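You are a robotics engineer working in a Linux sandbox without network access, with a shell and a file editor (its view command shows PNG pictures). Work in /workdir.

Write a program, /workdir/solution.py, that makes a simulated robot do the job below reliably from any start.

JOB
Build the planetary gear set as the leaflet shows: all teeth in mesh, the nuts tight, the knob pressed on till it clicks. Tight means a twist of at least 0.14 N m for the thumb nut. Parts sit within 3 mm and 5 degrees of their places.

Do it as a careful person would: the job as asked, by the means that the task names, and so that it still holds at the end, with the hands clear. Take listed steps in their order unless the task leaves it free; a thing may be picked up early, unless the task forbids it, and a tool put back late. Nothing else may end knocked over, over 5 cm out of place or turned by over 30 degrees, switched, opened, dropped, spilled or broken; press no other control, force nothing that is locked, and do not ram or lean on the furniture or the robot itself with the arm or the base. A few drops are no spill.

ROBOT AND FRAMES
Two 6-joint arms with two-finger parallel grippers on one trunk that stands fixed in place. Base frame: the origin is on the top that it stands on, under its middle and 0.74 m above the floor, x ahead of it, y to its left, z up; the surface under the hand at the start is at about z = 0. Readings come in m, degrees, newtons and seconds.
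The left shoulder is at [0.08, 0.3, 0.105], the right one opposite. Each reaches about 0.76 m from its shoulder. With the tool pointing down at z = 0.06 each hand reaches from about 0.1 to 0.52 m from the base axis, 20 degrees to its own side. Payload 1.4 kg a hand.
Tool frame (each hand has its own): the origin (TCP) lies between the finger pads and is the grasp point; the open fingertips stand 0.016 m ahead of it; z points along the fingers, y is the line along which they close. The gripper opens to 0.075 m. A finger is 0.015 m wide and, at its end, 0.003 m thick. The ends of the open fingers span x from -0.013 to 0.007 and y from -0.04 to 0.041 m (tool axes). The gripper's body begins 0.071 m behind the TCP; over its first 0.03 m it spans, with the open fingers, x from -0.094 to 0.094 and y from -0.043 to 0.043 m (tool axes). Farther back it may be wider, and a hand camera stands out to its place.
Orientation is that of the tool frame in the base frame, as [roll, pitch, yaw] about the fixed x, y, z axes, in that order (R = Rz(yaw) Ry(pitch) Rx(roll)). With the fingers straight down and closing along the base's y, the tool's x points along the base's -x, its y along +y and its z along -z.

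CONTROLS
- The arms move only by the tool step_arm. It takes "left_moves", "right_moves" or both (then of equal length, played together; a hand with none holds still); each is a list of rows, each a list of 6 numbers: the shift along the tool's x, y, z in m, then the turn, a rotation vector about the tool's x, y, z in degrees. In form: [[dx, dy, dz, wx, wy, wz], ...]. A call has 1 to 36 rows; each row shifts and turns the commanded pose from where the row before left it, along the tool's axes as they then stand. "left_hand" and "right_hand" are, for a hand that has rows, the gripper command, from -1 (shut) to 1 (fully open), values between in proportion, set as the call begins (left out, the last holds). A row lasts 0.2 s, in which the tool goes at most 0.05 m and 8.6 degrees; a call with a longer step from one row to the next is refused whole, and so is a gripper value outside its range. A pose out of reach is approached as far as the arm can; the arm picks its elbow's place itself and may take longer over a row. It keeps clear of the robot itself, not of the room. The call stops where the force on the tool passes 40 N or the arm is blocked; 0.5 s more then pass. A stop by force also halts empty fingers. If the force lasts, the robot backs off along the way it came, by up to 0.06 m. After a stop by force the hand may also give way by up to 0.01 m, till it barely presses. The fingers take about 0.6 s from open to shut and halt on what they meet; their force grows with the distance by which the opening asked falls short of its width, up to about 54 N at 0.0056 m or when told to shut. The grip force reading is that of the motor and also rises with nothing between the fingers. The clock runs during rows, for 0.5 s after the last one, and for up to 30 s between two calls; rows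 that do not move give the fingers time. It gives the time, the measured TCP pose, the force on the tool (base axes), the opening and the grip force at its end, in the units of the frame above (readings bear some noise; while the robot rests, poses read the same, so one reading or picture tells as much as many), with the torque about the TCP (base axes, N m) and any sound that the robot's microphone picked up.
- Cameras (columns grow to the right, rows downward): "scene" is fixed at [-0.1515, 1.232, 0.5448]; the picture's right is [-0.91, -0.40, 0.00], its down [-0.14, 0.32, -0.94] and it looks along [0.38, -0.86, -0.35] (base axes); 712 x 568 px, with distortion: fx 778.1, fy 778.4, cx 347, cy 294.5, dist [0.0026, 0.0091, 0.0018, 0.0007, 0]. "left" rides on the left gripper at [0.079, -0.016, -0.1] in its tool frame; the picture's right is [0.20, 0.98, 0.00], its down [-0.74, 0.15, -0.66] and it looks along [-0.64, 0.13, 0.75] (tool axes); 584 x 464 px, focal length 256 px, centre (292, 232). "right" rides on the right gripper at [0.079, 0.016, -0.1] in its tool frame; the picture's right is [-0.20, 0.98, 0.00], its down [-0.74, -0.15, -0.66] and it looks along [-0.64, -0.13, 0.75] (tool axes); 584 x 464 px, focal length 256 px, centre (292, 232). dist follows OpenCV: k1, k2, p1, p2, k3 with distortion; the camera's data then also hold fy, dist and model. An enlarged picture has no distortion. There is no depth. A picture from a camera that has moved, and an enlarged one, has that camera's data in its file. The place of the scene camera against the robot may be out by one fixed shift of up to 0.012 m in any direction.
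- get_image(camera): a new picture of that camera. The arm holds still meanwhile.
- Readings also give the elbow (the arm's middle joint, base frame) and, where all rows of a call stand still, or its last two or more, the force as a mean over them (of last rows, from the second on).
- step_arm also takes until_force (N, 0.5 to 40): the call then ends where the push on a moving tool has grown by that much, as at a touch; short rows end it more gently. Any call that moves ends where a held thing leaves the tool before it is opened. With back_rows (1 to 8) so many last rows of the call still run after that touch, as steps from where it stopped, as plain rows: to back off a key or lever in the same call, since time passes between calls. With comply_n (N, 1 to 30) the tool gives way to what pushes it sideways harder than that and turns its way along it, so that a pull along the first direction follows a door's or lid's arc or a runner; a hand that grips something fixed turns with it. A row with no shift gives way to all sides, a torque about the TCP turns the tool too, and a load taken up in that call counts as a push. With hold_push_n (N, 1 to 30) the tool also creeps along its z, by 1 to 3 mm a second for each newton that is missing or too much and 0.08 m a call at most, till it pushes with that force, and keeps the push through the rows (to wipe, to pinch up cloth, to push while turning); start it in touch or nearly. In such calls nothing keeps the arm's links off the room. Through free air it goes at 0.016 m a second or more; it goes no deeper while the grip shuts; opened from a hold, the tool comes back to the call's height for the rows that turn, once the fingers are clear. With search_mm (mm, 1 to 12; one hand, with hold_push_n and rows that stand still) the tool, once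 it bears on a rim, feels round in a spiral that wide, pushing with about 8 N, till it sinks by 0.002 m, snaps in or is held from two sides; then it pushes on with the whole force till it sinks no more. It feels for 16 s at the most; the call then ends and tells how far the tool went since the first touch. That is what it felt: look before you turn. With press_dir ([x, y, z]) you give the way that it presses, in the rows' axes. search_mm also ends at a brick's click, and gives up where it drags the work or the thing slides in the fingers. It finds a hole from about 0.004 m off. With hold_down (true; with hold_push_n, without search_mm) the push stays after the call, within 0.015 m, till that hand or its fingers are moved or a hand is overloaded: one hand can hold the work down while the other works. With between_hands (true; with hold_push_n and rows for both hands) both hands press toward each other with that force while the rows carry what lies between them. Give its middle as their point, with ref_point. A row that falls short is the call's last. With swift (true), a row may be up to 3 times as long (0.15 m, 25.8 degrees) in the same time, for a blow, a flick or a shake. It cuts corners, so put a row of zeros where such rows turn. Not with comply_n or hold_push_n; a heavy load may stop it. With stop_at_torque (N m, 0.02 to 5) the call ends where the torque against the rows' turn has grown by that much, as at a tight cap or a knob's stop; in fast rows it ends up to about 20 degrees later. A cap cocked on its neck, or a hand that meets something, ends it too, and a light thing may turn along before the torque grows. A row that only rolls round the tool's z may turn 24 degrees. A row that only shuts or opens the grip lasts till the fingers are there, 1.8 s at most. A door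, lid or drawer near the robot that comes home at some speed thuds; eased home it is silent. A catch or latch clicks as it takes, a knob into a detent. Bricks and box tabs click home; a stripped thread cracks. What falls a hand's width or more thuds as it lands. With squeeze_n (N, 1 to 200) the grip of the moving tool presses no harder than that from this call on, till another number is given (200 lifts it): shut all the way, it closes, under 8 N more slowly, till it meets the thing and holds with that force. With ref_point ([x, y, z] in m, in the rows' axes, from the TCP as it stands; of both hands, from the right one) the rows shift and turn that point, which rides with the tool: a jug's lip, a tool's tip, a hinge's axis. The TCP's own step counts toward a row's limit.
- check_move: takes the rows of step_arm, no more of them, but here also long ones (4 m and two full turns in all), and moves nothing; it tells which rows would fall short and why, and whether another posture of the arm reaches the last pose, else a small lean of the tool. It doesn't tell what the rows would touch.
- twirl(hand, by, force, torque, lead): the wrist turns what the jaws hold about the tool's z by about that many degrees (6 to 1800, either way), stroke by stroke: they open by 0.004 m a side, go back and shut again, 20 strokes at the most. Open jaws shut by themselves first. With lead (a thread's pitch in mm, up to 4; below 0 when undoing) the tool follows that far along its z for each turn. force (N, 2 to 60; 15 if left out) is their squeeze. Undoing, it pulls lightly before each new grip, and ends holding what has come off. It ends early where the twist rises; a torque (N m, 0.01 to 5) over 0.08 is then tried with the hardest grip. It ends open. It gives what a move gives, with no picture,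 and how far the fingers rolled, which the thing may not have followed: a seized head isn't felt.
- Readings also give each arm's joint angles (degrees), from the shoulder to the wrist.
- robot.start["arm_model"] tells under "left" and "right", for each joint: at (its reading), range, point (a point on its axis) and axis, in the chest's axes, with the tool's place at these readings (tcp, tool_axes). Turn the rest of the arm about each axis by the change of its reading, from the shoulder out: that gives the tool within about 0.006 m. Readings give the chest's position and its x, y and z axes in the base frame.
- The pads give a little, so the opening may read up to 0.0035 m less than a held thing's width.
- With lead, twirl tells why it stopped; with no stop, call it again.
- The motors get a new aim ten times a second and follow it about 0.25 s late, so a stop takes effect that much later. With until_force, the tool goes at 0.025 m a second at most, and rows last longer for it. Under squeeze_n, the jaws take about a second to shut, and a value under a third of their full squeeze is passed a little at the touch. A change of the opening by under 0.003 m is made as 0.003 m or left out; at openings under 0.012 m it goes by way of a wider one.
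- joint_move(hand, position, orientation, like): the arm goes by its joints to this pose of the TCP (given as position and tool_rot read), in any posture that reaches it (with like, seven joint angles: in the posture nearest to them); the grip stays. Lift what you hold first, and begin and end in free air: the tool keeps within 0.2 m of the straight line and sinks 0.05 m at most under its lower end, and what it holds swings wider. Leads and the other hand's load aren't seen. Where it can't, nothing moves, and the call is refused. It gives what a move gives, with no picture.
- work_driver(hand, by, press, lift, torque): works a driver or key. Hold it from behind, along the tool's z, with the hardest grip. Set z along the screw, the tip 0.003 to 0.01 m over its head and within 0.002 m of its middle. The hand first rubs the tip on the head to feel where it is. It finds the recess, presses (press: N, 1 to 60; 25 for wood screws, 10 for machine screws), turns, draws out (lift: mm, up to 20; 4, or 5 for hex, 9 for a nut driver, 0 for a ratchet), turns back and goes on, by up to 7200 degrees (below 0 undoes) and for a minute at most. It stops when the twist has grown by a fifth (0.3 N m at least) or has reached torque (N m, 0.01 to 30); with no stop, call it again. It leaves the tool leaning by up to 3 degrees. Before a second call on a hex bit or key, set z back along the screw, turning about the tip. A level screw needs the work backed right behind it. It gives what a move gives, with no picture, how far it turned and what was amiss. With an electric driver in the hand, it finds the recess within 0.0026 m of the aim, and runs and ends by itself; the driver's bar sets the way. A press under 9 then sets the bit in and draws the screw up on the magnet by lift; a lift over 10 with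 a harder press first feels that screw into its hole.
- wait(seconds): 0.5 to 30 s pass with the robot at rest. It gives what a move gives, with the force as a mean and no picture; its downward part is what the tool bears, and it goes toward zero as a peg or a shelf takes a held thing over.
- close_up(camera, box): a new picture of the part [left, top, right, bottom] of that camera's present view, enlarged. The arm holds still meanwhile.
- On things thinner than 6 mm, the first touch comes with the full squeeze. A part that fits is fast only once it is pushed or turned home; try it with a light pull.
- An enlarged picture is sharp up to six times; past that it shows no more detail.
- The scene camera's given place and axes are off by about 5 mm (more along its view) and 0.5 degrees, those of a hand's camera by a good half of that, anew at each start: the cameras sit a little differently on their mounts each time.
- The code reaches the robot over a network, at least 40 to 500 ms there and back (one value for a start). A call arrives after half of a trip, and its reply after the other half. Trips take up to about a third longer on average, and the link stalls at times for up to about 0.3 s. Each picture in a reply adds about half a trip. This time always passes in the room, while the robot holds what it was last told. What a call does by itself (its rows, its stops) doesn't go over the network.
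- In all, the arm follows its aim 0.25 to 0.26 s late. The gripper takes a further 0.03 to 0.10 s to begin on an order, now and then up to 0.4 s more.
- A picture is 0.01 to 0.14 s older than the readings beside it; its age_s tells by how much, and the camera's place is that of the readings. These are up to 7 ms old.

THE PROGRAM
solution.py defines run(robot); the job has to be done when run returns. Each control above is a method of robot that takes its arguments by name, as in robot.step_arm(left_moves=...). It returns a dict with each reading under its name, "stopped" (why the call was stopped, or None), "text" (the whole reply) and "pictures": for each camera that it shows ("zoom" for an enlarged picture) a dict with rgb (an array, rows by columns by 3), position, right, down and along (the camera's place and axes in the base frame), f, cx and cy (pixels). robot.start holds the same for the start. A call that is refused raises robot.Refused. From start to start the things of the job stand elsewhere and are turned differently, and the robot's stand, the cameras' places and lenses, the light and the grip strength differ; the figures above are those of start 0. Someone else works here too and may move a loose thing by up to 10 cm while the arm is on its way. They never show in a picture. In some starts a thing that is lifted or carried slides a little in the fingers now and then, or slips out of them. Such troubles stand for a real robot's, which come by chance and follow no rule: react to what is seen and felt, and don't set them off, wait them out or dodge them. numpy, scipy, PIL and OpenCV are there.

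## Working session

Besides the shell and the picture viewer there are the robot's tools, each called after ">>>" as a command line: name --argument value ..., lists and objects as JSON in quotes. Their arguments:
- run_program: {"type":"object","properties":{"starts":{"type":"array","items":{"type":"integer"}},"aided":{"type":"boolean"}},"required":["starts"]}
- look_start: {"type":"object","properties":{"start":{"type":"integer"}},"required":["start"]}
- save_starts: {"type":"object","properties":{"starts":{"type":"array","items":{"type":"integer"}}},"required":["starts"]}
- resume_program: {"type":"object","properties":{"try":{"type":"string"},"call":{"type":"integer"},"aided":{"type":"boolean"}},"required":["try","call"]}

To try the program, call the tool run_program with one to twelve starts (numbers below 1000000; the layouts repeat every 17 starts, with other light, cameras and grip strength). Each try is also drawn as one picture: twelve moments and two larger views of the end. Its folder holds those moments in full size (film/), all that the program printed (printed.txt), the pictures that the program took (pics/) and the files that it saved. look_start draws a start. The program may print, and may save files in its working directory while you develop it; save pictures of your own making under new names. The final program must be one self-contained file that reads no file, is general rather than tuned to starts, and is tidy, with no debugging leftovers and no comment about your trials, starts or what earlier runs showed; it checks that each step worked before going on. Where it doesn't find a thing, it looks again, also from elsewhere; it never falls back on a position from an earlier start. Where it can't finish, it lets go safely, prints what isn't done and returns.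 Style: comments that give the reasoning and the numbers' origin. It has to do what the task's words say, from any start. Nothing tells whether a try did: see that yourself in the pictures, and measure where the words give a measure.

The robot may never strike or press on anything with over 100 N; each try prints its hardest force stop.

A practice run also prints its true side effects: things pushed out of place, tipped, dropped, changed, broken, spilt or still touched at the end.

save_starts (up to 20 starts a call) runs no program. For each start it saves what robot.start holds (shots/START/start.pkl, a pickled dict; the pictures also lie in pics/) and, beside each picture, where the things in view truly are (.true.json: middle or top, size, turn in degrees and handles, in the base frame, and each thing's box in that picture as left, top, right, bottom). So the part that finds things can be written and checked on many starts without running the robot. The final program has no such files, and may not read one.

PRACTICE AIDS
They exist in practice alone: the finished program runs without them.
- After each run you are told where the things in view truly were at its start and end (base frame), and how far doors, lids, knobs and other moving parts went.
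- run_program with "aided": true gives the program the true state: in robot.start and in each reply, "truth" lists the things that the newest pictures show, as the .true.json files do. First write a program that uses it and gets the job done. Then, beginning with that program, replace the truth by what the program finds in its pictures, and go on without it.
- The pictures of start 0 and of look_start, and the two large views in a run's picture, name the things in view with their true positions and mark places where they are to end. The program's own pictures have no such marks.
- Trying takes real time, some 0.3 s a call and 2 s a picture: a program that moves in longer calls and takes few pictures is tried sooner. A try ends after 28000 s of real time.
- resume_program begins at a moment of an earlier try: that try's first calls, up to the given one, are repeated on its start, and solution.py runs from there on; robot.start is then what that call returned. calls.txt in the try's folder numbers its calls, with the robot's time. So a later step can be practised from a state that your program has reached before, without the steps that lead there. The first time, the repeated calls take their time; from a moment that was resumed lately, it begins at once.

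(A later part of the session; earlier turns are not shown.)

```bash
cd /workdir/dev; cat src/45_blobs.py src/50_bench.py src/55_calib.py
```

```text
# ---------------------------------------------------------------- finding things on the wood
# Colours are logarithms of ratios (red/green, green/blue) and of brightness, taken relative to the
# wood around: that cancels each camera's cast and exposure, and most shadows.


def log_colours(rgb):
    red, green, blue = np.log(cv2.GaussianBlur(rgb.astype(np.float32), (0, 0), 0.8) + 8).transpose(2, 0, 1)
    return np.dstack([red - green, green - blue, green])


def wood_tint(pictures):
    """The commonest warm colour in these pictures."""
    colours = np.vstack([log_colours(picture.rgb[::6, ::6]).reshape(-1, 3) for picture in pictures])
    warm = colours[(colours[:, 0] + colours[:, 1] > 0.33) & (colours[:, 2] > 4.2)]
    return np.median(warm, 0)


def hull_of(mask):
    corners = cv2.findNonZero(mask.astype(np.uint8))
    return mask if corners is None else cv2.fillConvexPoly(np.zeros(mask.shape, np.uint8), cv2.convexHull(corners), 1) > 0


class Blobs:
    """Splits a picture into bare wood and patches of other colours."""

    def __init__(self, picture, tint):
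        self.picture = picture
        colours = log_colours(picture.rgb) - tint.astype(np.float32)
        small = cv2.resize(colours, None, fx=1 / 8, fy=1 / 8, interpolation=cv2.INTER_AREA)
        woody = ((np.abs(small - (0, 0, 0.1)) < (0.09, 0.14, 0.7)).all(2)).astype(np.float32)[..., None]
        spread = np.clip(picture.f / 250, 2, 8)
        around = cv2.GaussianBlur(small * woody, (0, 0), spread) / (cv2.GaussianBlur(woody, (0, 0), spread)[..., None] + 0.02)
        self.colours = colours - cv2.resize(around, tuple(picture.size))
        red, yellow, light = self.colours.transpose(2, 0, 1)
        self.hues = {"red": red > 0.35, "yellow": (yellow > 0.35) & (red < 0.35), "teal": red < -0.45}
        other = (red + yellow < -0.15) | (light < -0.62) | (red > 0.35) | (yellow > 0.35)
        hand = picture.silhouette(Body(*hand_groups(picture.tool, picture.width)))
        self.clear = cv2.dilate(hand, np.ones((3, 3)), iterations=int(picture.f / 30)) == 0
        self.other = cv2.morphologyEx(other.astype(np.uint8), cv2.MORPH_CLOSE, np.ones((3, 3))) & self.clear
        self.wood = self.clear & (self.other == 0)
        self.border = cv2.erode(self.clear.astype(np.uint8), np.ones((3, 3)), borderValue=0) == 0
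        self.pale = red + yellow < -0.08

    def outlines(self, mask):
        """Filled masks of the patches that are no smaller than a spacer and no larger than the stand."""
        for contour in cv2.findContours(mask, cv2.RETR_EXTERNAL, cv2.CHAIN_APPROX_SIMPLE)[0]:
            if len(contour) > 4:
                footprint = self.picture.ground(contour[:, 0])[:, :2].astype(np.float32)
                if 0.7e-4 < cv2.contourArea(footprint) < 0.045 and norm(footprint - self.picture.arm.base, axis=1).max() < 1:
                    yield cv2.drawContours(np.zeros_like(self.other), [contour], 0, 1, -1) > 0

    def pieces(self, neck):
        """Things that touch make one patch. This gives the pieces that it falls into at necks narrower than neck."""
        contours = cv2.findContours(self.other, cv2.RETR_EXTERNAL, cv2.CHAIN_APPROX_SIMPLE)[0]
        filled = cv2.drawContours(np.zeros_like(self.other), contours, -1, 1, -1)
        ground = self.picture.ground(np.dstack(np.indices(filled.shape)[::-1]))
        radius = self.picture.f * neck / 2 / np.minimum(act(inv(self.picture.camera), ground)[..., 2], 0.9)
        cores = cv2.distanceTransform(filled, cv2.DIST_L2, 5) > radius
        distance, labels = cv2.distanceTransformWithLabels((~cores).astype(np.uint8), cv2.DIST_L2, 5)
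        wholes = cv2.connectedComponents(filled)[1]
        pairs = np.unique(np.c_[wholes[cores], labels[cores]], axis=0)
        for whole, label in pairs:
            if np.count_nonzero(pairs[:, 0] == whole) > 1:
                yield from self.outlines(((wholes == whole) & (labels == label) & (distance < 1.5 * radius)).astype(np.uint8))

    def candidates(self, patch):
        """The kinds that a patch of this colour may be."""
        coloured = (self.other[patch] > 0).sum()
        for hue, mask in self.hues.items():
            if mask[patch].sum() > 0.45 * coloured:
                return [shape for shape in PARTS if shape.colour == hue]
        light = np.median(self.colours[patch][:, 2])
        return [STAND, CARRIER, BEARING] + [SHORT, NUT] * bool(light < -0.45) + [LONG] * bool(light > -0.5)

    def match(self, patch, shape):
        """Lays the shape's outline on the patch; gives their overlap (0 to 1) and the shape's pose."""
        picture, best = self.picture, (0, None)
        if shape is CARRIER:
            patch = patch & (self.other > 0)
        if shape is RING:
            patch = hull_of(patch) & self.clear
        rows, columns = np.nonzero(patch)
        level = np.vstack([solid.corners for solid in shape.solids])[:, 2].min() / 2 + shape.height / 2
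        middle = picture.ground([columns.mean(), rows.mean()], level)
        for yaw in {STAND: rad(np.arange(0, 90, 10)), CARRIER: rad(np.arange(0, 120, 12))}.get(shape, [0]):
            place = middle[:2]
            for _ in range(4 if shape in (STAND, RING) else 2):
                outline = picture.silhouette(Body((shape.solids, standing(*place, 0, yaw)))) > 0
                outline = (hull_of(outline) if shape is RING else outline) & self.clear
                moments = cv2.moments(outline.astype(np.uint8), True)
                if not 0.35 < moments["m00"] / len(rows) < 3:
                    return best
                centre = np.array([moments["m10"], moments["m01"]]) / moments["m00"]
                place = place + (middle - picture.ground(centre, level))[:2]
            common = np.count_nonzero(outline & patch)
            best = max(best, (common / (moments["m00"] + len(rows) - common), standing(*place, 0, yaw)), key=lambda match: match[0])
        return best

    def share_in_view(self, shape, pose):
        pixels = self.picture.project(act(pose, np.vstack([solid.points for solid in shape.solids])))
        inside = pixels[self.picture.contains(pixels, 4)].astype(int)
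        return self.clear[inside[:, 1], inside[:, 0]].sum() / len(pixels)

    def things(self):
        """Shape, pose and overlap of what the patches most likely are. Only large things may be partly out of view."""
        patches = [(patch, 0.5) for patch in self.outlines(self.other)]
        for patch, least in patches + [(piece, 0.72) for neck in (0.011, 0.02) for piece in self.pieces(neck)]:
            cut = (patch & self.border).any()
            shapes = [shape for shape in self.candidates(patch) if not cut or shape in (STAND, RING)]
            matches = [(*self.match(patch, shape), shape) for shape in shapes]
            if LONG in shapes:  # its flank mirrors the wood: it may show as only a little paler, or not at all
                near = cv2.dilate(patch.astype(np.uint8), np.ones((3, 3)), iterations=int(np.sqrt(patch.sum()) / 2)) > 0
                matches.append((*self.match(patch | self.pale & near, LONG), LONG))
                if np.percentile(self.colours[patch][:, 2], 60) > 0:
                    matches.append((*self.match(patch, LONG_TOP), LONG))
            overlap, pose, shape = max(matches, key=lambda match: match[0], default=(0, None, None))
            if overlap > max(least, 0.7 * cut) and self.share_in_view(shape, pose) > 0.45:
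                yield shape, pose, overlap



# ---------------------------------------------------------------- what stands where, and free paths


class Thing:
    def __init__(self, shape, pose):
        self.shape, self.pose = shape, pose
        self.votes = {}  # evidence for each kind that it may be
        self.misses = 0  # how often a close look did not bear it out

    @property
    def place(self):
        return self.pose[:2, 3]

    @property
    def weight(self):
        return sum(self.votes.values())

    def add(self, shape, pose, weight):
        share = weight / (self.weight + weight)
        self.votes[shape] = self.votes.get(shape, 0) + weight
        self.shape = max(self.votes, key=self.votes.get)
        self.pose = standing(*self.place + share * (pose[:2, 3] - self.place), 0, yaw_of(pose if share > 0.5 else self.pose))


class TableMap:
    """The table from above in cells of 5 mm: how often each was seen, as bare wood, and as printed paper."""

    CELL, CORNER, SIZE = 0.005, np.array([-0.2, -1.0]), (260, 400)

    def __init__(self):
        cells = np.moveaxis(np.indices(self.SIZE), 0, -1)
        self.points = np.dstack([self.CORNER + cells * self.CELL, np.zeros(self.SIZE)])
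        self.layers = np.zeros(self.SIZE + (3,), np.float32)

    def add(self, blobs):
        picture, light = blobs.picture, blobs.colours[..., 2]
        strokes = cv2.medianBlur(light, 5) - cv2.blur(light, (9, 9)) < -0.12
        paper = (blobs.other > 0) & (light > -0.7) & (blobs.colours[..., :2].sum(2) > -0.6)
        printed = paper & (cv2.blur((strokes & ~blobs.wood).astype(np.float32), (41, 41)) > 0.03)
        layers = np.dstack([blobs.clear, blobs.wood, printed]).astype(np.float32)
        layers = cv2.remap(layers, picture.project(self.points).astype(np.float32), None, cv2.INTER_NEAREST)
        # Errors of the camera's tilt grow with the square of the range, so near views count for more.
        self.layers += layers / (norm(self.points - picture.camera[:3, 3], axis=2)[..., None] / 0.5) ** 4

    def shares(self, places):
        """Shares of wood and of print at these places; none where the table was never seen."""
        cells = ((places - self.CORNER) / self.CELL)[..., ::-1].astype(np.float32)
        layers = cv2.remap(self.layers, cells.reshape(-1, cells.shape[-2], 2), None, cv2.INTER_LINEAR)
        return (layers[..., 1:] / (layers[..., :1] + 1e-3)).reshape(places.shape)

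    def leaflet(self, stand):
        """The leaflet's foot line: print behind it, wood before it and beside it. It faces the stand."""
        across = np.linspace(-0.48, 0.48, 13) * LEAFLET_WIDTH
        face = np.array([(x, y) for x in (0.004, 0.015, 0.04, 0.09) for y in across])
        front = np.array([(x, y) for x in (-0.006, -0.015, -0.03) for y in across])
        sides = np.array([(x, way * y * LEAFLET_WIDTH) for x in (0.005, 0.02) for y in (0.52, 0.55, 0.6) for way in (-1, 1)])

        def score(places, yaw):
            wood, printed = np.moveaxis(self.shares(places[:, None] + spun(np.vstack([face, front, sides]), yaw)), 2, 0)
            behind, before, beside = np.split(wood, np.cumsum([len(face), len(front)]), axis=1)
            return printed[:, :len(face)].mean(1) - behind.mean(1) + before.mean(1) + beside.mean(1)

        best = -np.inf, None, None
        for yaw in rad(np.arange(-90, 91, 4)):
            places = stand + spun(grid(0.3, 0.012) + (0.4, 0), yaw)
            scores = score(places, yaw)
            best = max(best, (scores.max(), places[scores.argmax()], yaw), key=lambda found: found[0])
        for yaw in best[2] + rad(np.arange(-4, 4.1, 1)):
            places = best[1] + grid(0.018, 0.003)
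            scores = score(places, yaw)
            best = max(best, (scores.max(), places[scores.argmax()], yaw), key=lambda found: found[0])
        return standing(*best[1], 0, best[2]) if best[0] > 1.6 else None


class Room:
    """Measures how clear one arm, with its fingers at this width and this load, is of the given obstacles.

    The robot's own guard keeps its links and hands apart, but knows nothing of the load.
    """

    UPPER = Body((LINKS[0], np.eye(4)))

    def __init__(self, arm, things, robot, width, load=None):
        self.arm, self.obstacles, self.robot = arm, Body(*things, *robot), Body(*robot)
        groups = hand_groups(np.eye(4), width) + [(CAMERA, np.eye(4))]
        carried = [(load.shape.solids, load.pose)] if load else []
        self.hand, self.ends, self.bulk = Body(*groups, *carried), Body(*groups[:2], *carried).points, Body(*groups[2:]).points
        self.foot = Body((FOOT, shift(*arm.base, 0)))

    def posed(self, q):
        """The upper arm's frame, the tool's frame, and points all over the arm from its elbow on."""
        frames = links(self.arm.side, q + self.arm.offset)
        tool = frames[-1] @ self.arm.skew
        points = [act(tool, self.hand.points)] + [act(pose, link[0].points) for pose, link in zip(frames[1:], LINKS[1:])]
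        return frames[0], tool, np.vstack(points)

    def gap(self, q, limit=0.03):
        """Least distance, up to limit: from any obstacle, of the hand's body from the table, of its ends from its own arm."""
        upper, tool, points = self.posed(q)
        gap = min(limit, act(tool, self.bulk)[:, 2].min())
        for body, near in ((self.foot, act(tool, self.ends)), (self.UPPER, act(inv(upper) @ tool, self.ends)),
                           (self.obstacles, points), (self.hand, act(inv(tool), self.obstacles.points))):
            gap = body.distance(near, gap) if gap > -0.004 else gap
        return gap

    def allows(self, path):
        """Whether the guard would let the arm follow these joint angles. It is asked only near the robot itself."""
        for a, b in zip(path, path[1:]):
            for upper, tool, points in (self.posed(q) for q in np.linspace(a, b, 4)):
                bulk = act(tool, self.bulk)
                if min(self.foot.distance(bulk, 0.05), self.UPPER.distance(act(inv(upper), bulk), 0.03) + 0.02,
                       self.robot.distance(points, 0.05)) < 0.04:
                    return self.arm.permits(path)
        return True

    def height(self, q):
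        return act(self.arm.pose_at(q), self.hand.points)[:, 2].min()

    def route(self, goal):
        """Joint-space legs to the goal that keep clear of everything and stay above the loose parts."""
        start = self.arm.q
        gap = min(0.025, self.gap(start), self.gap(goal)) - 0.003
        height = min(0.08, self.height(start), self.height(goal)) - 0.004

        def detours(q):
            raised = [q - rad([0, lift, 0, 0, 0, 0]) for lift in (8, 16)]
            return [[]] + [[via] for via in raised + [tucked(q)]] + [[raised[0], tucked(q)]]

        known = {}

        def clear(a, b):
            key = a.tobytes(), b.tobytes()
            if key not in known:
                count = 2 + int(np.abs((b - a) * (0.5, 0.5, 0.4, 0.25, 0.2, 0.15)).sum() / 0.015)
                shares = sorted(np.arange(1, count + 1) / count, key=lambda share: abs(share - 0.5))
                known[key] = all(self.height(q) > height and self.gap(q, gap + 0.001) > gap for q in a + np.outer(shares, b - a))
            return known[key]

        paths = [[start] + out + back[::-1] + [goal] for out in detours(start) for back in detours(goal)]
        doubtful = None
        for path in sorted(paths, key=lambda path: np.abs(np.diff(path, axis=0)).sum()):
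            if all(clear(a, b) for a, b in zip(path, path[1:])):
                if self.allows(path):
                    return path[1:]
                doubtful = doubtful or path[1:]
        return doubtful


def tucked(q):
    """The arm drawn in over its own foot, the hand 0.25 m up: above the parts and short of the leaflet."""
    return np.r_[q[0], rad([-30, 102, 80, 90]), q[5]]


PARKED = tucked(rad([-90, 0, 0, 0, 0, 0]))

# ---------------------------------------------------------------- calibration
# The hands lie some degrees from where they are read. Constant errors of the joint readings and a small
# skew of the hand explain that to about 0.8 mm and 0.25 degrees; views of the stand reveal them.

LOOSE = (0.02, 0.02, 0.04, 0.06, 0.06, 0.15)  # doubt about a pose seen with an uncalibrated arm


def calibrate(arms, fits):
    """Sets the arms' errors so that all these fits of the stand agree, and gives the stand's pose."""
    first = standing(*fits[0].pose[:2, 3], 0, yaw_of(fits[0].pose))
    floor = np.diag(np.square([0.0008] * 3 + [0.004] * 3))
    weights = [np.linalg.cholesky(np.linalg.inv(4 * np.linalg.inv(fit.information + np.eye(6)) + floor)).T for fit in fits]
    doubt = np.tile([0.035] * 6 + [0.002] * 3 + [0.007] * 3, len(arms))

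    def misses(x):
        for arm, errors in zip(arms, x[3:].reshape(-1, 12)):
            arm.offset, arm.skew = errors[:6], to_pose(errors[6:])
        view = inv(first @ standing(x[0], x[1], 0, x[2]))
        return np.concatenate([weight @ to_vector(view @ fit.pose) for weight, fit in zip(weights, fits)] + [x[3:] / doubt])

    start = np.concatenate([np.zeros(3)] + [np.r_[arm.offset, to_vector(arm.skew)] for arm in arms])
    x = least_squares(misses, start, x_scale=0.01, loss="soft_l1", f_scale=2, max_nfev=15).x
    misses(x)
    return first @ standing(x[0], x[1], 0, x[2])


def fit_stand_anyhow(picture, pose, cover=()):
    """The square plate leaves four ways for the posts to stand: all are fitted, the best first."""
    fits = [Fit(picture, STAND, pose @ turn(2, k * TAU / 4), LOOSE, cover, reach=0.02) for k in range(4)]
    fits = [Fit(picture, STAND, fit.pose, LOOSE, cover, reach=0.005) for fit in fits]
    return sorted(fits, key=lambda fit: -fit.quality)


def measure_mount(arm):
    """Finds the open fingertips in their own camera, which sits some millimetres off its given place."""
    shape, doubt = jaws_shape(arm.width), [0.003] * 3 + [0.001] * 3
    given = inv(arm.given_mount)
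    picture = photograph(arm, act(arm.camera @ given, shape.lines[:, :3] * (1.5, 1.25, 1.5)))
    fit = Fit(picture, shape, picture.camera @ given, doubt, None, search=0.009, reach=0.004)
    fit = Fit(picture, shape, fit.pose, doubt, None)
    if fit.quality > arm.mount_quality:
        # The camera stays where the calibration has it; it is the tool that moves.
        arm.skew, arm.mount, arm.mount_quality = arm.skew @ arm.mount @ fit.seen, inv(fit.seen), fit.quality


def viewpoints(room, target, chance, count):
    """Random joint angles, well clear of everything, from which the target shows above the fingertips."""
    arm, sight, found = room.arm, np.array([0, -0.45, 1]) / np.hypot(0.45, 1), []
    for _ in range(4000):
        rotation = hand_pose((0, 0, 0), chance.uniform(0, TAU), chance.uniform(-0.3, 0.8)) @ turn(0, chance.uniform(-0.5, 0.5))
        distance = chance.uniform(0.2, 0.3 + 0.4 * norm(target[:2] - arm.base))
        pose = frame(position=target - act(rotation @ arm.mount, distance * sight)) @ rotation
        q = arm.joints(pose, rad(8)) if pose[2, 3] > 0.13 and len(found) < count else None
        if q is not None and room.gap(q, 0.04) >= 0.04:
            found.append((q, distance))
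    return found


def telling_views(room, stand, chance, count):
    """Joint angles for views of the stand, each picked for what it adds to the knowledge of the arm's errors."""
    arm, views = room.arm, []
    for q, distance in viewpoints(room, stand[:3, 3] + 0.03 * UP, chance, 120):
        seen = inv(stand) @ arm.pose_at(q)
        nudged = [arm.pose_at(q + 1e-4 * unit) for unit in np.eye(6)]
        nudged += [arm.pose_at(q) @ to_pose(1e-4 * unit) for unit in np.eye(6)]
        nudged += [standing(*1e-4 * unit) @ arm.pose_at(q) for unit in np.eye(4)[[0, 1, 3]]]
        slopes = np.array([to_vector(inv(stand) @ other @ inv(seen)) for other in nudged]).T / 1e-4
        views.append((q, slopes / np.array([0.0008] * 3 + [0.004] * 3)[:, None] * min(1, 0.27 / distance)))
    known, picked = np.diag(1 / np.square([0.035] * 6 + [0.002] * 3 + [0.007] * 3 + [0.1] * 3)), []
    while views and len(picked) < count:
        q, slopes = views.pop(int(np.argmax([np.linalg.slogdet(known + slopes.T @ slopes)[1] for _, slopes in views])))
        known += slopes.T @ slopes
        picked.append(q)
    return sorted(picked, key=lambda q: q[5])
```

```bash
cd /workdir/dev; cat src/60_world.py
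```

```text
# ---------------------------------------------------------------- the bench as a whole


class Bench:
    """What is known of the bench, and the arms' ways across it."""

    def __init__(self, robot):
        self.arms = [Arm(robot, name) for name in ("left", "right")]  # after the survey, the builder comes first
        self.stand = self.leaflet = None
        self.loose = []  # things on the table
        self.built = []  # things on the stand, with poses in the stand's frame
        self.table, self.tints = TableMap(), {}
        self.stale = False  # whether things were taken since the table was mapped
        self.chance = np.random.default_rng(0)

    @property
    def builder(self):
        return self.arms[0]

    def other(self, arm):
        return self.arms[arm is self.arms[0]]

    def work(self):
        """The stand and what is on it."""
        return [(STAND.solids, self.stand)] + [(thing.shape.solids, self.stand @ thing.pose) for thing in self.built]

    def cover(self, arm):
        """Whatever may hide a part of the work from this arm's camera."""
        return self.work() + ([(arm.load.shape.solids, arm.pose @ arm.load.pose)] if arm.load else [])

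    def around(self, without=None):
        return [thing for thing in self.loose if thing is not without and thing.weight > 0.03]

    def room(self, arm, width, load=None, without=None):
        other = self.other(arm)
        things = self.work() + [(LEAFLET, self.leaflet)] * (self.leaflet is not None)
        things += [(thing.shape.solids, thing.pose) for thing in self.around(without)]
        robot = [(TRUNK, np.eye(4)), (FOOT, shift(*other.base, 0))] + list(zip(LINKS, links(other.side, PARKED + other.offset)))
        return Room(arm, things, robot + hand_groups(other.pose_at(PARKED), other.width), width, load)

    def travel(self, arm, q, opening=None):
        """Moves an arm through free air. Only one arm is out at a time."""
        if q is not PARKED:
            self.park(self.other(arm))
        path = None if q is None else self.room(arm, max(arm.width, opening or 0), arm.load).route(q)
        if path is None:
            raise Trouble("the %s arm has no free way" % arm.name)
        arm.follow(path, rest=2, opening=opening)
        if (np.abs(to_vector(inv(arm.pose_at(q)) @ arm.pose)) > [0.03] * 3 + [rad(8)] * 3).any():
            raise Trouble("the %s arm fell short" % arm.name)

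    def reach(self, arm, pose, opening=None):
        self.travel(arm, arm.joints(pose, 0), opening)

    def park(self, arm):
        if np.abs(arm.q - PARKED).max() > rad(8):
            self.travel(arm, PARKED)

    def sweep(self, arm):
        """Pictures of the arm's side of the table, from high over its foot, looking left and then right of it."""
        pictures = []
        for each in self.arms:
            self.park(each)
        for roll, azimuths in ((-100, range(-90, 52, 20)), (80, range(90, -72, -20))):
            for azimuth in azimuths:
                arm.follow([tucked(rad([azimuth, 0, 0, 0, 0, roll]))], rest=1)
                pictures.append(overview(arm))
        arm.follow([PARKED])
        self.tints[arm.name] = wood_tint(pictures)
        return pictures

    def blobs(self, picture):
        return Blobs(picture, self.tints[picture.arm.name])

    def notice(self, pictures):
        """Adds these pictures to the map of the table, and what they show to the loose things."""
        sightings = []
        for picture in pictures:
            blobs, eye = self.blobs(picture), picture.camera[:3, 3]
            self.table.add(blobs)
            for shape, pose, overlap in blobs.things():
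                # A sighting counts for more the better it matches, the nearer the camera and the nearer the stand.
                offset = act(inv(self.stand), pose[:3, 3])
                weight = overlap ** 4 * min(1, (0.45 / norm(pose[:3, 3] - eye)) ** 4) * np.exp(-(norm(offset) / 0.65) ** 6)
                if shape is not STAND and np.abs(offset).max() > 0.08 and norm(pose[:2, 3] - picture.arm.base) < 0.9:
                    sightings.append((shape, pose, weight))
        for shape, pose, weight in sorted(sightings, key=lambda sighting: -sighting[2]):
            gaps = [norm(thing.place - pose[:2, 3]) / (0.012 + 0.7 * min(shape.radius, thing.shape.radius)) for thing in self.loose]
            if min(gaps, default=2) > 1:
                self.loose.append(Thing(shape, pose))
                gaps.append(0)
            self.loose[np.argmin(gaps)].add(shape, pose, weight + 1e-9)
        LOG('things', [(t.shape.name[:5], (t.place * 1e3).round().astype(int).tolist(), round(float(t.weight), 2)) for t in self.around()])

    def chart(self, pictures):
        self.table, self.loose = TableMap(), []
        self.notice(pictures)
        self.leaflet = self.table.leaflet(self.stand[:2, 3])

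    def look_at(self, arm, place):
        """A wide picture of a place from one of its nearer and steeper viewpoints, another one each time."""
        views = viewpoints(self.room(arm, arm.width, arm.load), np.r_[place, 0], self.chance, 12)
        if not views:
            raise Trouble("the %s arm can't look there" % arm.name)
        self.travel(arm, min(views, key=lambda view: abs(view[1] - 0.33) - 0.2 * (arm.pose_at(view[0]) @ arm.mount)[2, 3] / view[1])[0])
        picture = overview(arm)
        LOG('look', picture=picture)
        return picture

    def look_round(self, place, count=2):
        arm = min(self.arms, key=lambda arm: norm(arm.base - place) + 0.15 * (arm is not self.builder))
        self.notice([self.look_at(arm, place) for _ in range(count)])

    def search(self, round_number):
        """Looks for things again: by sweeps as at first, and in every other round from close by, all round the stand."""
        if round_number % 2 == 0:
            self.notice([picture for arm in self.arms for picture in self.sweep(arm)])
            return
        places = self.stand[:2, 3] + np.vstack([circle(0.17, 6), circle(0.4, 10)])
        for place in places[self.table.shares(places[:, None] + circle(0.06, 8))[..., 0].max(1) > 0.5]:
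            with contextlib.suppress(Trouble):
                self.look_round(place, 1)

    def survey(self):
        """Finds everything, and with the stand as a gauge, the errors of both arms."""
        for arm in self.arms:
            measure_mount(arm)
            arm.follow([tucked(arm.q * (1, 0, 0, 0, 0, 0)), PARKED])
        pictures, fits = [], []
        while not fits:
            if len(pictures) > 70:
                raise Trouble("the stand is not to be seen")
            pictures += [picture for arm in self.arms for picture in self.sweep(arm)]
            fits = [fit_stand_anyhow(picture, pose)[0] for picture in pictures
                    for shape, pose, _ in self.blobs(picture).things() if shape is STAND]
            fits = sorted([fit for fit in fits if fit.quality > 0.75], key=lambda fit: -fit.quality * fit.count)
        fits = [fit for fit in fits if (np.abs(to_vector(inv(fits[0].pose) @ fit.pose)) < [0.15] * 3 + [0.4] * 3).all()]
        self.stand = calibrate(self.arms, fits)
        self.arms.sort(key=lambda arm: norm(arm.base - self.stand[:2, 3]))
        self.chart(pictures)
        for arm in self.arms:
            for q in telling_views(self.room(arm, FULL_OPENING), self.stand, self.chance, 8):
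                with contextlib.suppress(Trouble):
                    self.travel(arm, q)
                if arm.mount_quality < 0.9:
                    measure_mount(arm)
                known = sum(fit.picture.arm is arm for fit in fits) > 1
                picture = photograph(arm, surroundings(STAND, self.stand, 0.01 if known else 0.06))
                fit = Fit(picture, STAND, self.stand, LOOSE, search=0.02 if known else 0.06, reach=0.01)
                fit = Fit(picture, STAND, fit.pose, LOOSE, reach=0.003)
                LOG('view', arm.name, fit=fit)
                if fit.quality > 0.7:
                    fits.append(fit)
                    self.stand = calibrate(self.arms, fits)
            self.park(arm)
        self.chart(pictures)

    def view_stand(self, arm):
        """The stand's pose as this arm sees it from where it is: its remaining errors cancel near here."""
        for search in (0.004, 0.01):
            picture = photograph(arm, surroundings(STAND, self.stand, -0.02))
            fit = Fit(picture, STAND, self.stand, (0.003, 0.003, 0.002, 0.004, 0.004, 0.02), self.cover(arm)[1:], search)
            LOG('stand', to_vector(inv(self.stand) @ fit.pose) * 1e3, fit=fit)
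            if fit.quality > 0.5:
                self.stand = standing(*fit.pose[:2, 3], 0, yaw_of(fit.pose))
                return fit.pose
        raise Astray("the stand is not where it was")

    def find_stand(self):
        """Finds the stand again, with what is on it, within 0.1 m of where it was."""
        for _ in range(3):
            picture, fits = self.look_at(self.builder, self.stand[:2, 3]), []
            for offset in np.vstack([(0, 0), circle(0.07, 6)]):
                pose = shift(*offset, 0) @ self.stand
                for search, reach in ((0.045, 0.012), (0, 0.005), (0, 0.002)):
                    cover = [(thing.shape.solids, pose @ thing.pose) for thing in self.built]
                    fit = Fit(picture, STAND, pose, (0.02, 0.02, 0.003, 0.006, 0.006, 0.15), cover, search, reach)
                    pose = standing(*fit.pose[:2, 3], 0, yaw_of(fit.pose))
                fits.append((fit.quality * (fit.count > 80), pose, fit))
            quality, pose, fit = max(fits, key=lambda found: found[0])
            LOG('found stand', to_vector(inv(self.stand) @ pose) * 1e3, fit=fit)
            if quality > 0.6:
                self.stand = pose
                return
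        raise Trouble("the stand is not to be seen")
```

```bash
cd /workdir/dev; cat src/70_handle.py
```

```text
# ---------------------------------------------------------------- picking up and putting down


class Grip:
    """How a part is held: its width there, the fingertips' height over its foot, and the sites (x, y, yaw) on it.

    Each site serves again after each of so many equal turns about the part's axis.
    """

    def __init__(self, width, height, sites=((0, 0, 0),), turns=24):
        self.width, self.height, self.sites = width, height, sites
        self.turns = np.arange(turns) * TAU / turns

    def holds(self, tilt):
        """The tool's poses in the part's frame. A tilted hand stands on one corner of its fingertips."""
        corner, behind = (0.0075, 0.0068) if tilt >= 0 else (-0.006, -0.0068)
        tool = shift(-behind * (1 - abs(tilt) / rad(60)), 0, 0) @ turn(1, np.pi - tilt) @ shift(-corner, 0, -TIP)
        return [standing(x, y, self.height, yaw) @ tool for x, y, yaw in self.sites]


# Gears are held by their hubs, the ring by its wall, the carrier by an arm, and the long spacer above a planet's hub.
GRIPS = {
    SHORT: Grip(0.016, 0.0015),
    BEARING: Grip(0.022, 0.001),
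    PLANET: Grip(0.029, 0.014),
    SUN: Grip(0.018, 0.02),
    RING: Grip(0.013, 0.0025, [(0.0612, 0, TAU / 4), (0.0612, 0, -TAU / 4)]),
    LONG: Grip(0.0146, 0.0185),
    CARRIER: Grip(0.022, 0.001, [(0, 0.03, TAU / 4), (0, 0.03, -TAU / 4)], 3),
    NUT: Grip(0.026, 0.004),
    KNOB: Grip(0.042, 0.030),
}
PLAY = 0.012  # how much wider than a part the fingers stand when they come down round it
RELEASE = 0.005  # and when they let it go on the stand
LOOK = 0.055  # height from which a part on the table is looked at; above all loose parts
ENTRY = POST_TOP + 0.012  # height of a part's foot on its way over the posts
CLEAR = 0.103  # above everything on the stand, the knob included
# Tilting the hand lengthens its reach, but takes the camera down: past 30 degrees it sees the stand too flat.
MOUNT_TILTS = rad([0, 10, 20, 30])
TILTS = rad([0, 10, 20, 30, -15, 40, -25, 45, 50, 55])


def raised(tool, height, slant=0.5):
    """The tool lifted by this height, and drawn back against its tilt, which spares reach."""
    return shift(*-slant * height * tool[:2, 2], height) @ tool


def stations(room, poses, hold, heights, slant, least, enough, spare=rad(5)):
    """Yields those poses of a part that the hand can serve, with a gap of at least least at all these heights.

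    The best come first: with a gap of enough, the wrist near its middle and the elbow bent.
    """
    found = []
    for pose in poses:
        path = [room.arm.joints(raised(pose @ hold, height, slant), spare) for height in heights]
        if all(q is not None for q in path):
            gap = enough
            for q in path:
                gap = room.gap(q, gap) if gap > least else gap
            if gap > least:
                found.append((0.3 * abs(path[0][5]) - 1.5 * min(path[-1][2], rad(55)) - 3 * gap / enough, pose, path))
    for _, pose, path in sorted(found, key=lambda station: station[0]):
        if room.allows([tucked(path[-1]), path[-1], path[0]]):
            yield pose


def some(found, count=1):
    return list(itertools.islice(found, count))


def turned(shape, pose):
    return [pose @ turn(2, angle) for angle in GRIPS[shape].turns]


def table_stations(bench, arm, thing, hold, poses, least=0.003, spare=rad(5)):
    room = bench.room(arm, GRIPS[thing.shape].width + PLAY, without=thing)
    return stations(room, poses, hold, (0, 0.02, LOOK), 0.5, least, 0.015, spare)


def stand_stations(bench, shape, hold, seat, least=0.001, spare=rad(6)):
    room = bench.room(bench.builder, GRIPS[shape].width + RELEASE)
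    heights = np.linspace(0, ENTRY - seat[2, 3], 4)
    return some(stations(room, turned(shape, bench.stand @ seat), hold, heights, 0, least, 0.006, spare))


def sight(bench, arm, thing, search):
    """Corrects a loose part's pose from an enlarged picture. If it isn't there, the surroundings are looked over."""
    def fit_as(shape):
        doubt = np.multiply(leeway(shape, 0.01, 0.01), (1, 1, 0.3, 1, 1, 1))
        return (fit_any_turn if search > 0.005 else Fit)(picture, shape, thing.pose, doubt, search=search)

    for _ in range(2):
        picture = photograph(arm, surroundings(thing.shape, thing.pose, search + 0.002))
        fit = fit_as(thing.shape)
        LOG('sight', thing.shape.name, (fit.pose[:3, 3] - thing.pose[:3, 3]) * 1e3, 'z', fit.pose[2, 3] * 1e3, fit=fit)
        if fit.quality > PRESENT and abs(fit.pose[2, 3]) < 0.015:
            thing.pose = levelled(fit.pose)
            return
        search += 0.01
    name, thing.votes = thing.shape.name, {}
    fit = max((fit_as(shape) for shape in PARTS if shape.colour == thing.shape.colour), key=lambda fit: fit.quality)
    if fit.quality > 0.6 and abs(fit.pose[2, 3]) < 0.015:
        thing.add(fit.shape, fit.pose, 10)
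    else:
        thing.misses += 1
        rise(arm)
        bench.look_round(thing.place)
    raise Trouble("no %s where it was seen" % name)


def first_search(bench, arm, thing):
    """How far off a part may have been charted: that grows with the range, and the helper is less well calibrated."""
    return 0.015 + 0.05 * max(0, norm(thing.place - arm.base) - 0.45) + 0.01 * (arm is not bench.builder)


def inspect(arm):
    """Finds how the load lies in the fingers; it may have slid."""
    load = arm.load
    picture = photograph(arm, surroundings(load.shape, arm.pose @ load.pose, 0.008))
    guess = picture.tool @ load.pose
    fit = Fit(picture, load.shape, guess, leeway(load.shape, 0.001, 0.01), search=0.002)
    slid = fit_any_turn(picture, load.shape, guess, leeway(load.shape, 0.004, 0.1), search=0.007)
    LOG('held', load.shape.name, ((inv(picture.tool) @ fit.pose)[:3, 3] - load.pose[:3, 3]) * 1e3, 'lean', np.degrees(lean_of(fit.pose)), 'slid', slid.quality, ((inv(picture.tool) @ slid.pose)[:3, 3] - load.pose[:3, 3]) * 1e3, np.degrees(lean_of(slid.pose)), fit=fit)
    if slid.quality > fit.quality + 0.08:
        fit = slid
    if fit.quality < PRESENT:
        raise Trouble("the %s lies badly in the fingers" % load.shape.name)
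    load.pose = inv(picture.tool) @ fit.pose


def pick(bench, arm, thing, hold, pose):
    """Takes a thing off the table, with this hold on it as if it stood at pose."""
    shape, grip, angle = thing.shape, GRIPS[thing.shape], yaw_of(inv(thing.pose) @ pose)
    LOG('==== pick', shape.name, arm.name, thing.place * 1e3, 'r', norm(thing.place - arm.base), 'tilt', np.degrees(np.pi - lean_of(hold)))
    bench.reach(arm, raised(pose @ hold, LOOK), grip.width + PLAY)
    for search, height in ((first_search(bench, arm, thing), shape.height - grip.height + 0.005), (0.003, 0)):
        sight(bench, arm, thing, search)
        pose = thing.pose @ turn(2, angle) if shape is CARRIER else standing(*thing.pose[:3, 3], yaw_of(pose))
        if height and not some(table_stations(bench, arm, thing, hold, [standing(*thing.place, 0, yaw_of(pose))], -0.002, 0)):
            raise Trouble("the %s has to be taken another way" % shape.name)
        arm.glide(raised(pose @ hold, height))
    arm.settle(pose @ hold, 0.001, 0.001, 3)
    LOG('at grasp', (arm.pose[:3, 3] - (pose @ hold)[:3, 3]) * 1e3, arm.force)
    if norm((arm.pose - pose @ hold)[:3, 3]) > 0.005:
        raise Trouble("the fingers do not get down round the %s" % shape.name)
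    arm.grip(0)
    LOG('closed', arm.width * 1e3, (arm.pose[:3, 3] - (pose @ hold)[:3, 3]) * 1e3, arm.force)
    if not -0.0045 < arm.width - grip.width < 0.002:  # the pads give by up to 3.5 mm
        arm.grip(grip.width + PLAY)
        raise Trouble("the fingers did not close on the %s as they should" % shape.name)
    arm.load = Thing(shape, inv(arm.pose) @ thing.pose)
    arm.load.pose[1, 3] = inv(hold)[1, 3]  # the fingers have drawn it to their middle
    arm.load.origin = thing.pose
    bench.loose.remove(thing)
    bench.stale = True
    arm.glide(raised(arm.pose, LOOK))
    inspect(arm)


def put_down(bench, arm, pose):
    """Stands the load on the table, feeling for its top."""
    load = arm.load
    LOG('==== put down', load.shape.name, pose[:3, 3] * 1e3)
    bench.reach(arm, raised(pose @ inv(load.pose), LOOK))
    with contextlib.suppress(Trouble):
        inspect(arm)
    arm.glide(raised(pose @ inv(load.pose), 0.012))
    arm.settle(raised(pose @ inv(load.pose), 0.012), 0.003, 0.003, 2)
    arm.sink(0.03)
    arm.ease()
    thing, arm.load = Thing(load.shape, pose), None
    thing.add(load.shape, arm.pose @ load.pose, 10)
    bench.loose.append(thing)
    arm.grip(GRIPS[load.shape].width + PLAY)
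    arm.glide(raised(arm.pose, LOOK))


def rise(arm):
    """Draws the hand up till it and its load are clear of the work, or as far as it can: straight up if possible."""
    lowest = act(arm.pose, [(0, 0, TIP)] + ([arm.load.pose[:3, 3]] if arm.load else []))[:, 2].min()
    for share, slant in itertools.product((1, 0.6, 0.3), (0, 0.5, 1.5)):
        path = arm.line_to(raised(arm.pose, share * (CLEAR - lowest), slant))
        if lowest < CLEAR - 0.003 and all(q is not None for q in path):
            arm.follow(path, 0.015, 1)
            return


# ---------------------------------------------------------------- getting a part within easy reach


def grasps(bench, arm, things, tilt, holds, tried):
    """Ways (arm, thing, hold, pose) to take one of these things at this tilt, unless that failed before."""
    for thing, hold in itertools.product(sorted(things, key=lambda thing: norm(thing.place - arm.base)), holds):
        key = arm.name, *thing.place.round(2), tilt
        if key not in tried:
            for pose in some(table_stations(bench, arm, thing, hold, turned(thing.shape, standing(*thing.place, 0, yaw_of(thing.pose))))):
                yield key, (arm, thing, hold, pose)


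def staging(bench, arm, thing, hold, mounting):
    """A pose on bare wood, apart from everything, where this arm can put the thing and the builder can take it."""
    places = bench.builder.base + grid(0.44, 0.02)
    reach, radius = norm(places - bench.builder.base, axis=1), thing.shape.radius
    footprint = np.vstack([circle(radius + 0.02, 12), circle(radius / 2, 6)])
    fit = (bench.table.shares(places[:, None] + footprint)[..., 0].min(1) > 0.6) & (reach > 0.17) & (reach < 0.5)
    for other in bench.around() + [Thing(STAND, bench.stand)]:
        fit &= norm(places - other.place, axis=1) > radius + other.shape.radius + 0.025
    cost = np.abs(reach - 0.3) + 0.6 * np.abs(norm(places - arm.base, axis=1) - 0.3) + 0.2 * norm(places - thing.place, axis=1)
    for place in places[fit][np.argsort(cost[fit])][:120:3]:
        for pose in some(table_stations(bench, arm, thing, hold, turned(thing.shape, standing(*place)), 0.008), 2):
            if any(next(grasps(bench, bench.builder, [Thing(thing.shape, pose)], tilt, holds, ()), None) for tilt, holds in mounting):
                return pose
    return None


def relay(bench, things, mounting, tried):
    """Moves one of these things to where the builder can take it with a mounting hold; tells whether it could."""
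    helper = bench.other(bench.builder)
    for arm in bench.arms:
        bench.park(arm)
    choices = sorted(itertools.product(TILTS, bench.arms), key=lambda choice: abs(choice[0]) + rad(15) * (choice[1] is helper))
    for tilt, arm in choices:
        for key, (_, thing, hold, pose) in grasps(bench, arm, things, tilt, GRIPS[things[0].shape].holds(tilt), tried):
            if bench.stale:
                bench.table, bench.stale = TableMap(), False
                bench.notice(bench.sweep(bench.builder))
                return True
            spot = staging(bench, arm, thing, hold, mounting)
            if spot is not None:
                tried.add(key)
                pick(bench, arm, thing, hold, pose)
                # The spot was planned for the hold, whereas the load's frame goes with its teeth.
                put_down(bench, arm, levelled(spot @ hold @ arm.load.pose))
                return True
    return False


def rake(bench, thing, tried):
    """Drags a thing that lies too far from an arm's foot, or too near it, for any grasp; tells whether it could.

    The shut fingers reach farthest on their side, with the camera out of the table's way. They hook the ring
    inside its wall and the carrier in its hole, and bear on the top of anything else.
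    """
    arm = min(bench.arms, key=lambda arm: norm(arm.base - thing.place))
    reach = norm(thing.place - arm.base)
    bearing = bearing_of(thing.place - arm.base) + np.pi * (reach < 0.2)
    hook = {RING: (-0.046, 0, 0.008), CARRIER: (0, 0, 0.004)}.get(thing.shape, (-0.004, 0, thing.shape.height))
    if 0.2 < reach < 0.55:
        return False
    for pull, tilt, swerve, roll in itertools.product((0.1, 0.06, 0.03), rad([25, 45, 50, 55, 60, 64]), rad([0, 25, -25]), (1, -1)):
        key, pose = (*thing.place.round(2), tilt), standing(*thing.place, 0, bearing)
        hold = hand_pose(hook, 0, tilt) @ turn(2, roll * TAU / 4) @ shift(0, 0, -TIP)
        way = polar(-pull, bearing + swerve)
        room = bench.room(arm, 0, Thing(thing.shape, inv(hold) @ inv(pose) @ thing.pose), thing)
        poses = [shift(*share * way, 0) @ pose for share in np.linspace(0, 1, 5)]
        if key not in tried and all(some(stations(room, [pose], hold, (0, 0.02, LOOK), 0.8, 0.003, 0.01, rad(0.5))) for pose in poses):
            break
    else:
        return False
    tried.add(key)
    LOG('==== rake', thing.shape.name, thing.place * 1e3, pull, np.degrees([tilt, swerve]), roll)
    bench.reach(arm, raised(pose @ hold, LOOK, 0.8), 0)
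    for search, height in ((first_search(bench, arm, thing), 0.02), (0.004, 0.012)):
        sight(bench, arm, thing, search)
        tool = standing(*thing.pose[:3, 3], bearing) @ hold
        arm.glide(raised(tool, height, 0))
    arm.settle(raised(tool, 0.012, 0), 0.002, 0.003, 3)
    arm.sink(0.012 if hook[2] < thing.shape.height else 0.02)
    start = arm.pose
    arm.glide(shift(*way, 0) @ start, 0.008)
    LOG('raked', (arm.pose[:3, 3] - start[:3, 3]) * 1e3, arm.force)
    thing.pose, thing.votes, bench.stale = shift(*way, 0) @ thing.pose, {}, True
    arm.ease()
    rise(arm)
    bench.look_round(thing.place)
    return True


def make_way(bench, thing, tried):
    """Moves the nearest neighbour, on the robot's side if there is one, away from a thing that can't be got at."""
    toward = (bench.builder.base - thing.place) / norm(bench.builder.base - thing.place)
    for other in sorted(bench.around(thing), key=lambda other: norm(other.place - thing.place - 0.08 * toward))[:3]:
        mounting = [(tilt, GRIPS[other.shape].holds(tilt)) for tilt in MOUNT_TILTS]
        if norm(other.place - thing.place) < 0.3 and other.weight > 0.1 and relay(bench, [other], mounting, tried):
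            return True
    return False


def fetch(bench, shape, seat, count, tried):
    """One move toward having a part in the builder's hand, held so that it can go to the seat; count are left."""
    bench.park(bench.other(bench.builder))
    things = [thing for thing in bench.around() if thing.shape is shape]
    things = sorted(things, key=lambda thing: (thing.misses, -thing.weight))[:count]
    mounting = [(tilt, [hold for hold in GRIPS[shape].holds(tilt) if stand_stations(bench, shape, hold, seat)]) for tilt in MOUNT_TILTS]
    if things and things[0].misses < 2 + len(tried) % 2:
        for tilt, holds in mounting:
            for key, way in grasps(bench, bench.builder, things, tilt, holds, tried):
                tried.add(key)
                pick(bench, *way)
                return
        if relay(bench, things, mounting, tried) or any(rake(bench, thing, tried) for thing in things):
            return
        if any(make_way(bench, thing, tried) for thing in things):
            return
    bench.search(sum(key[0] == "search" for key in tried))
    tried.add(("search", len(tried)))
```

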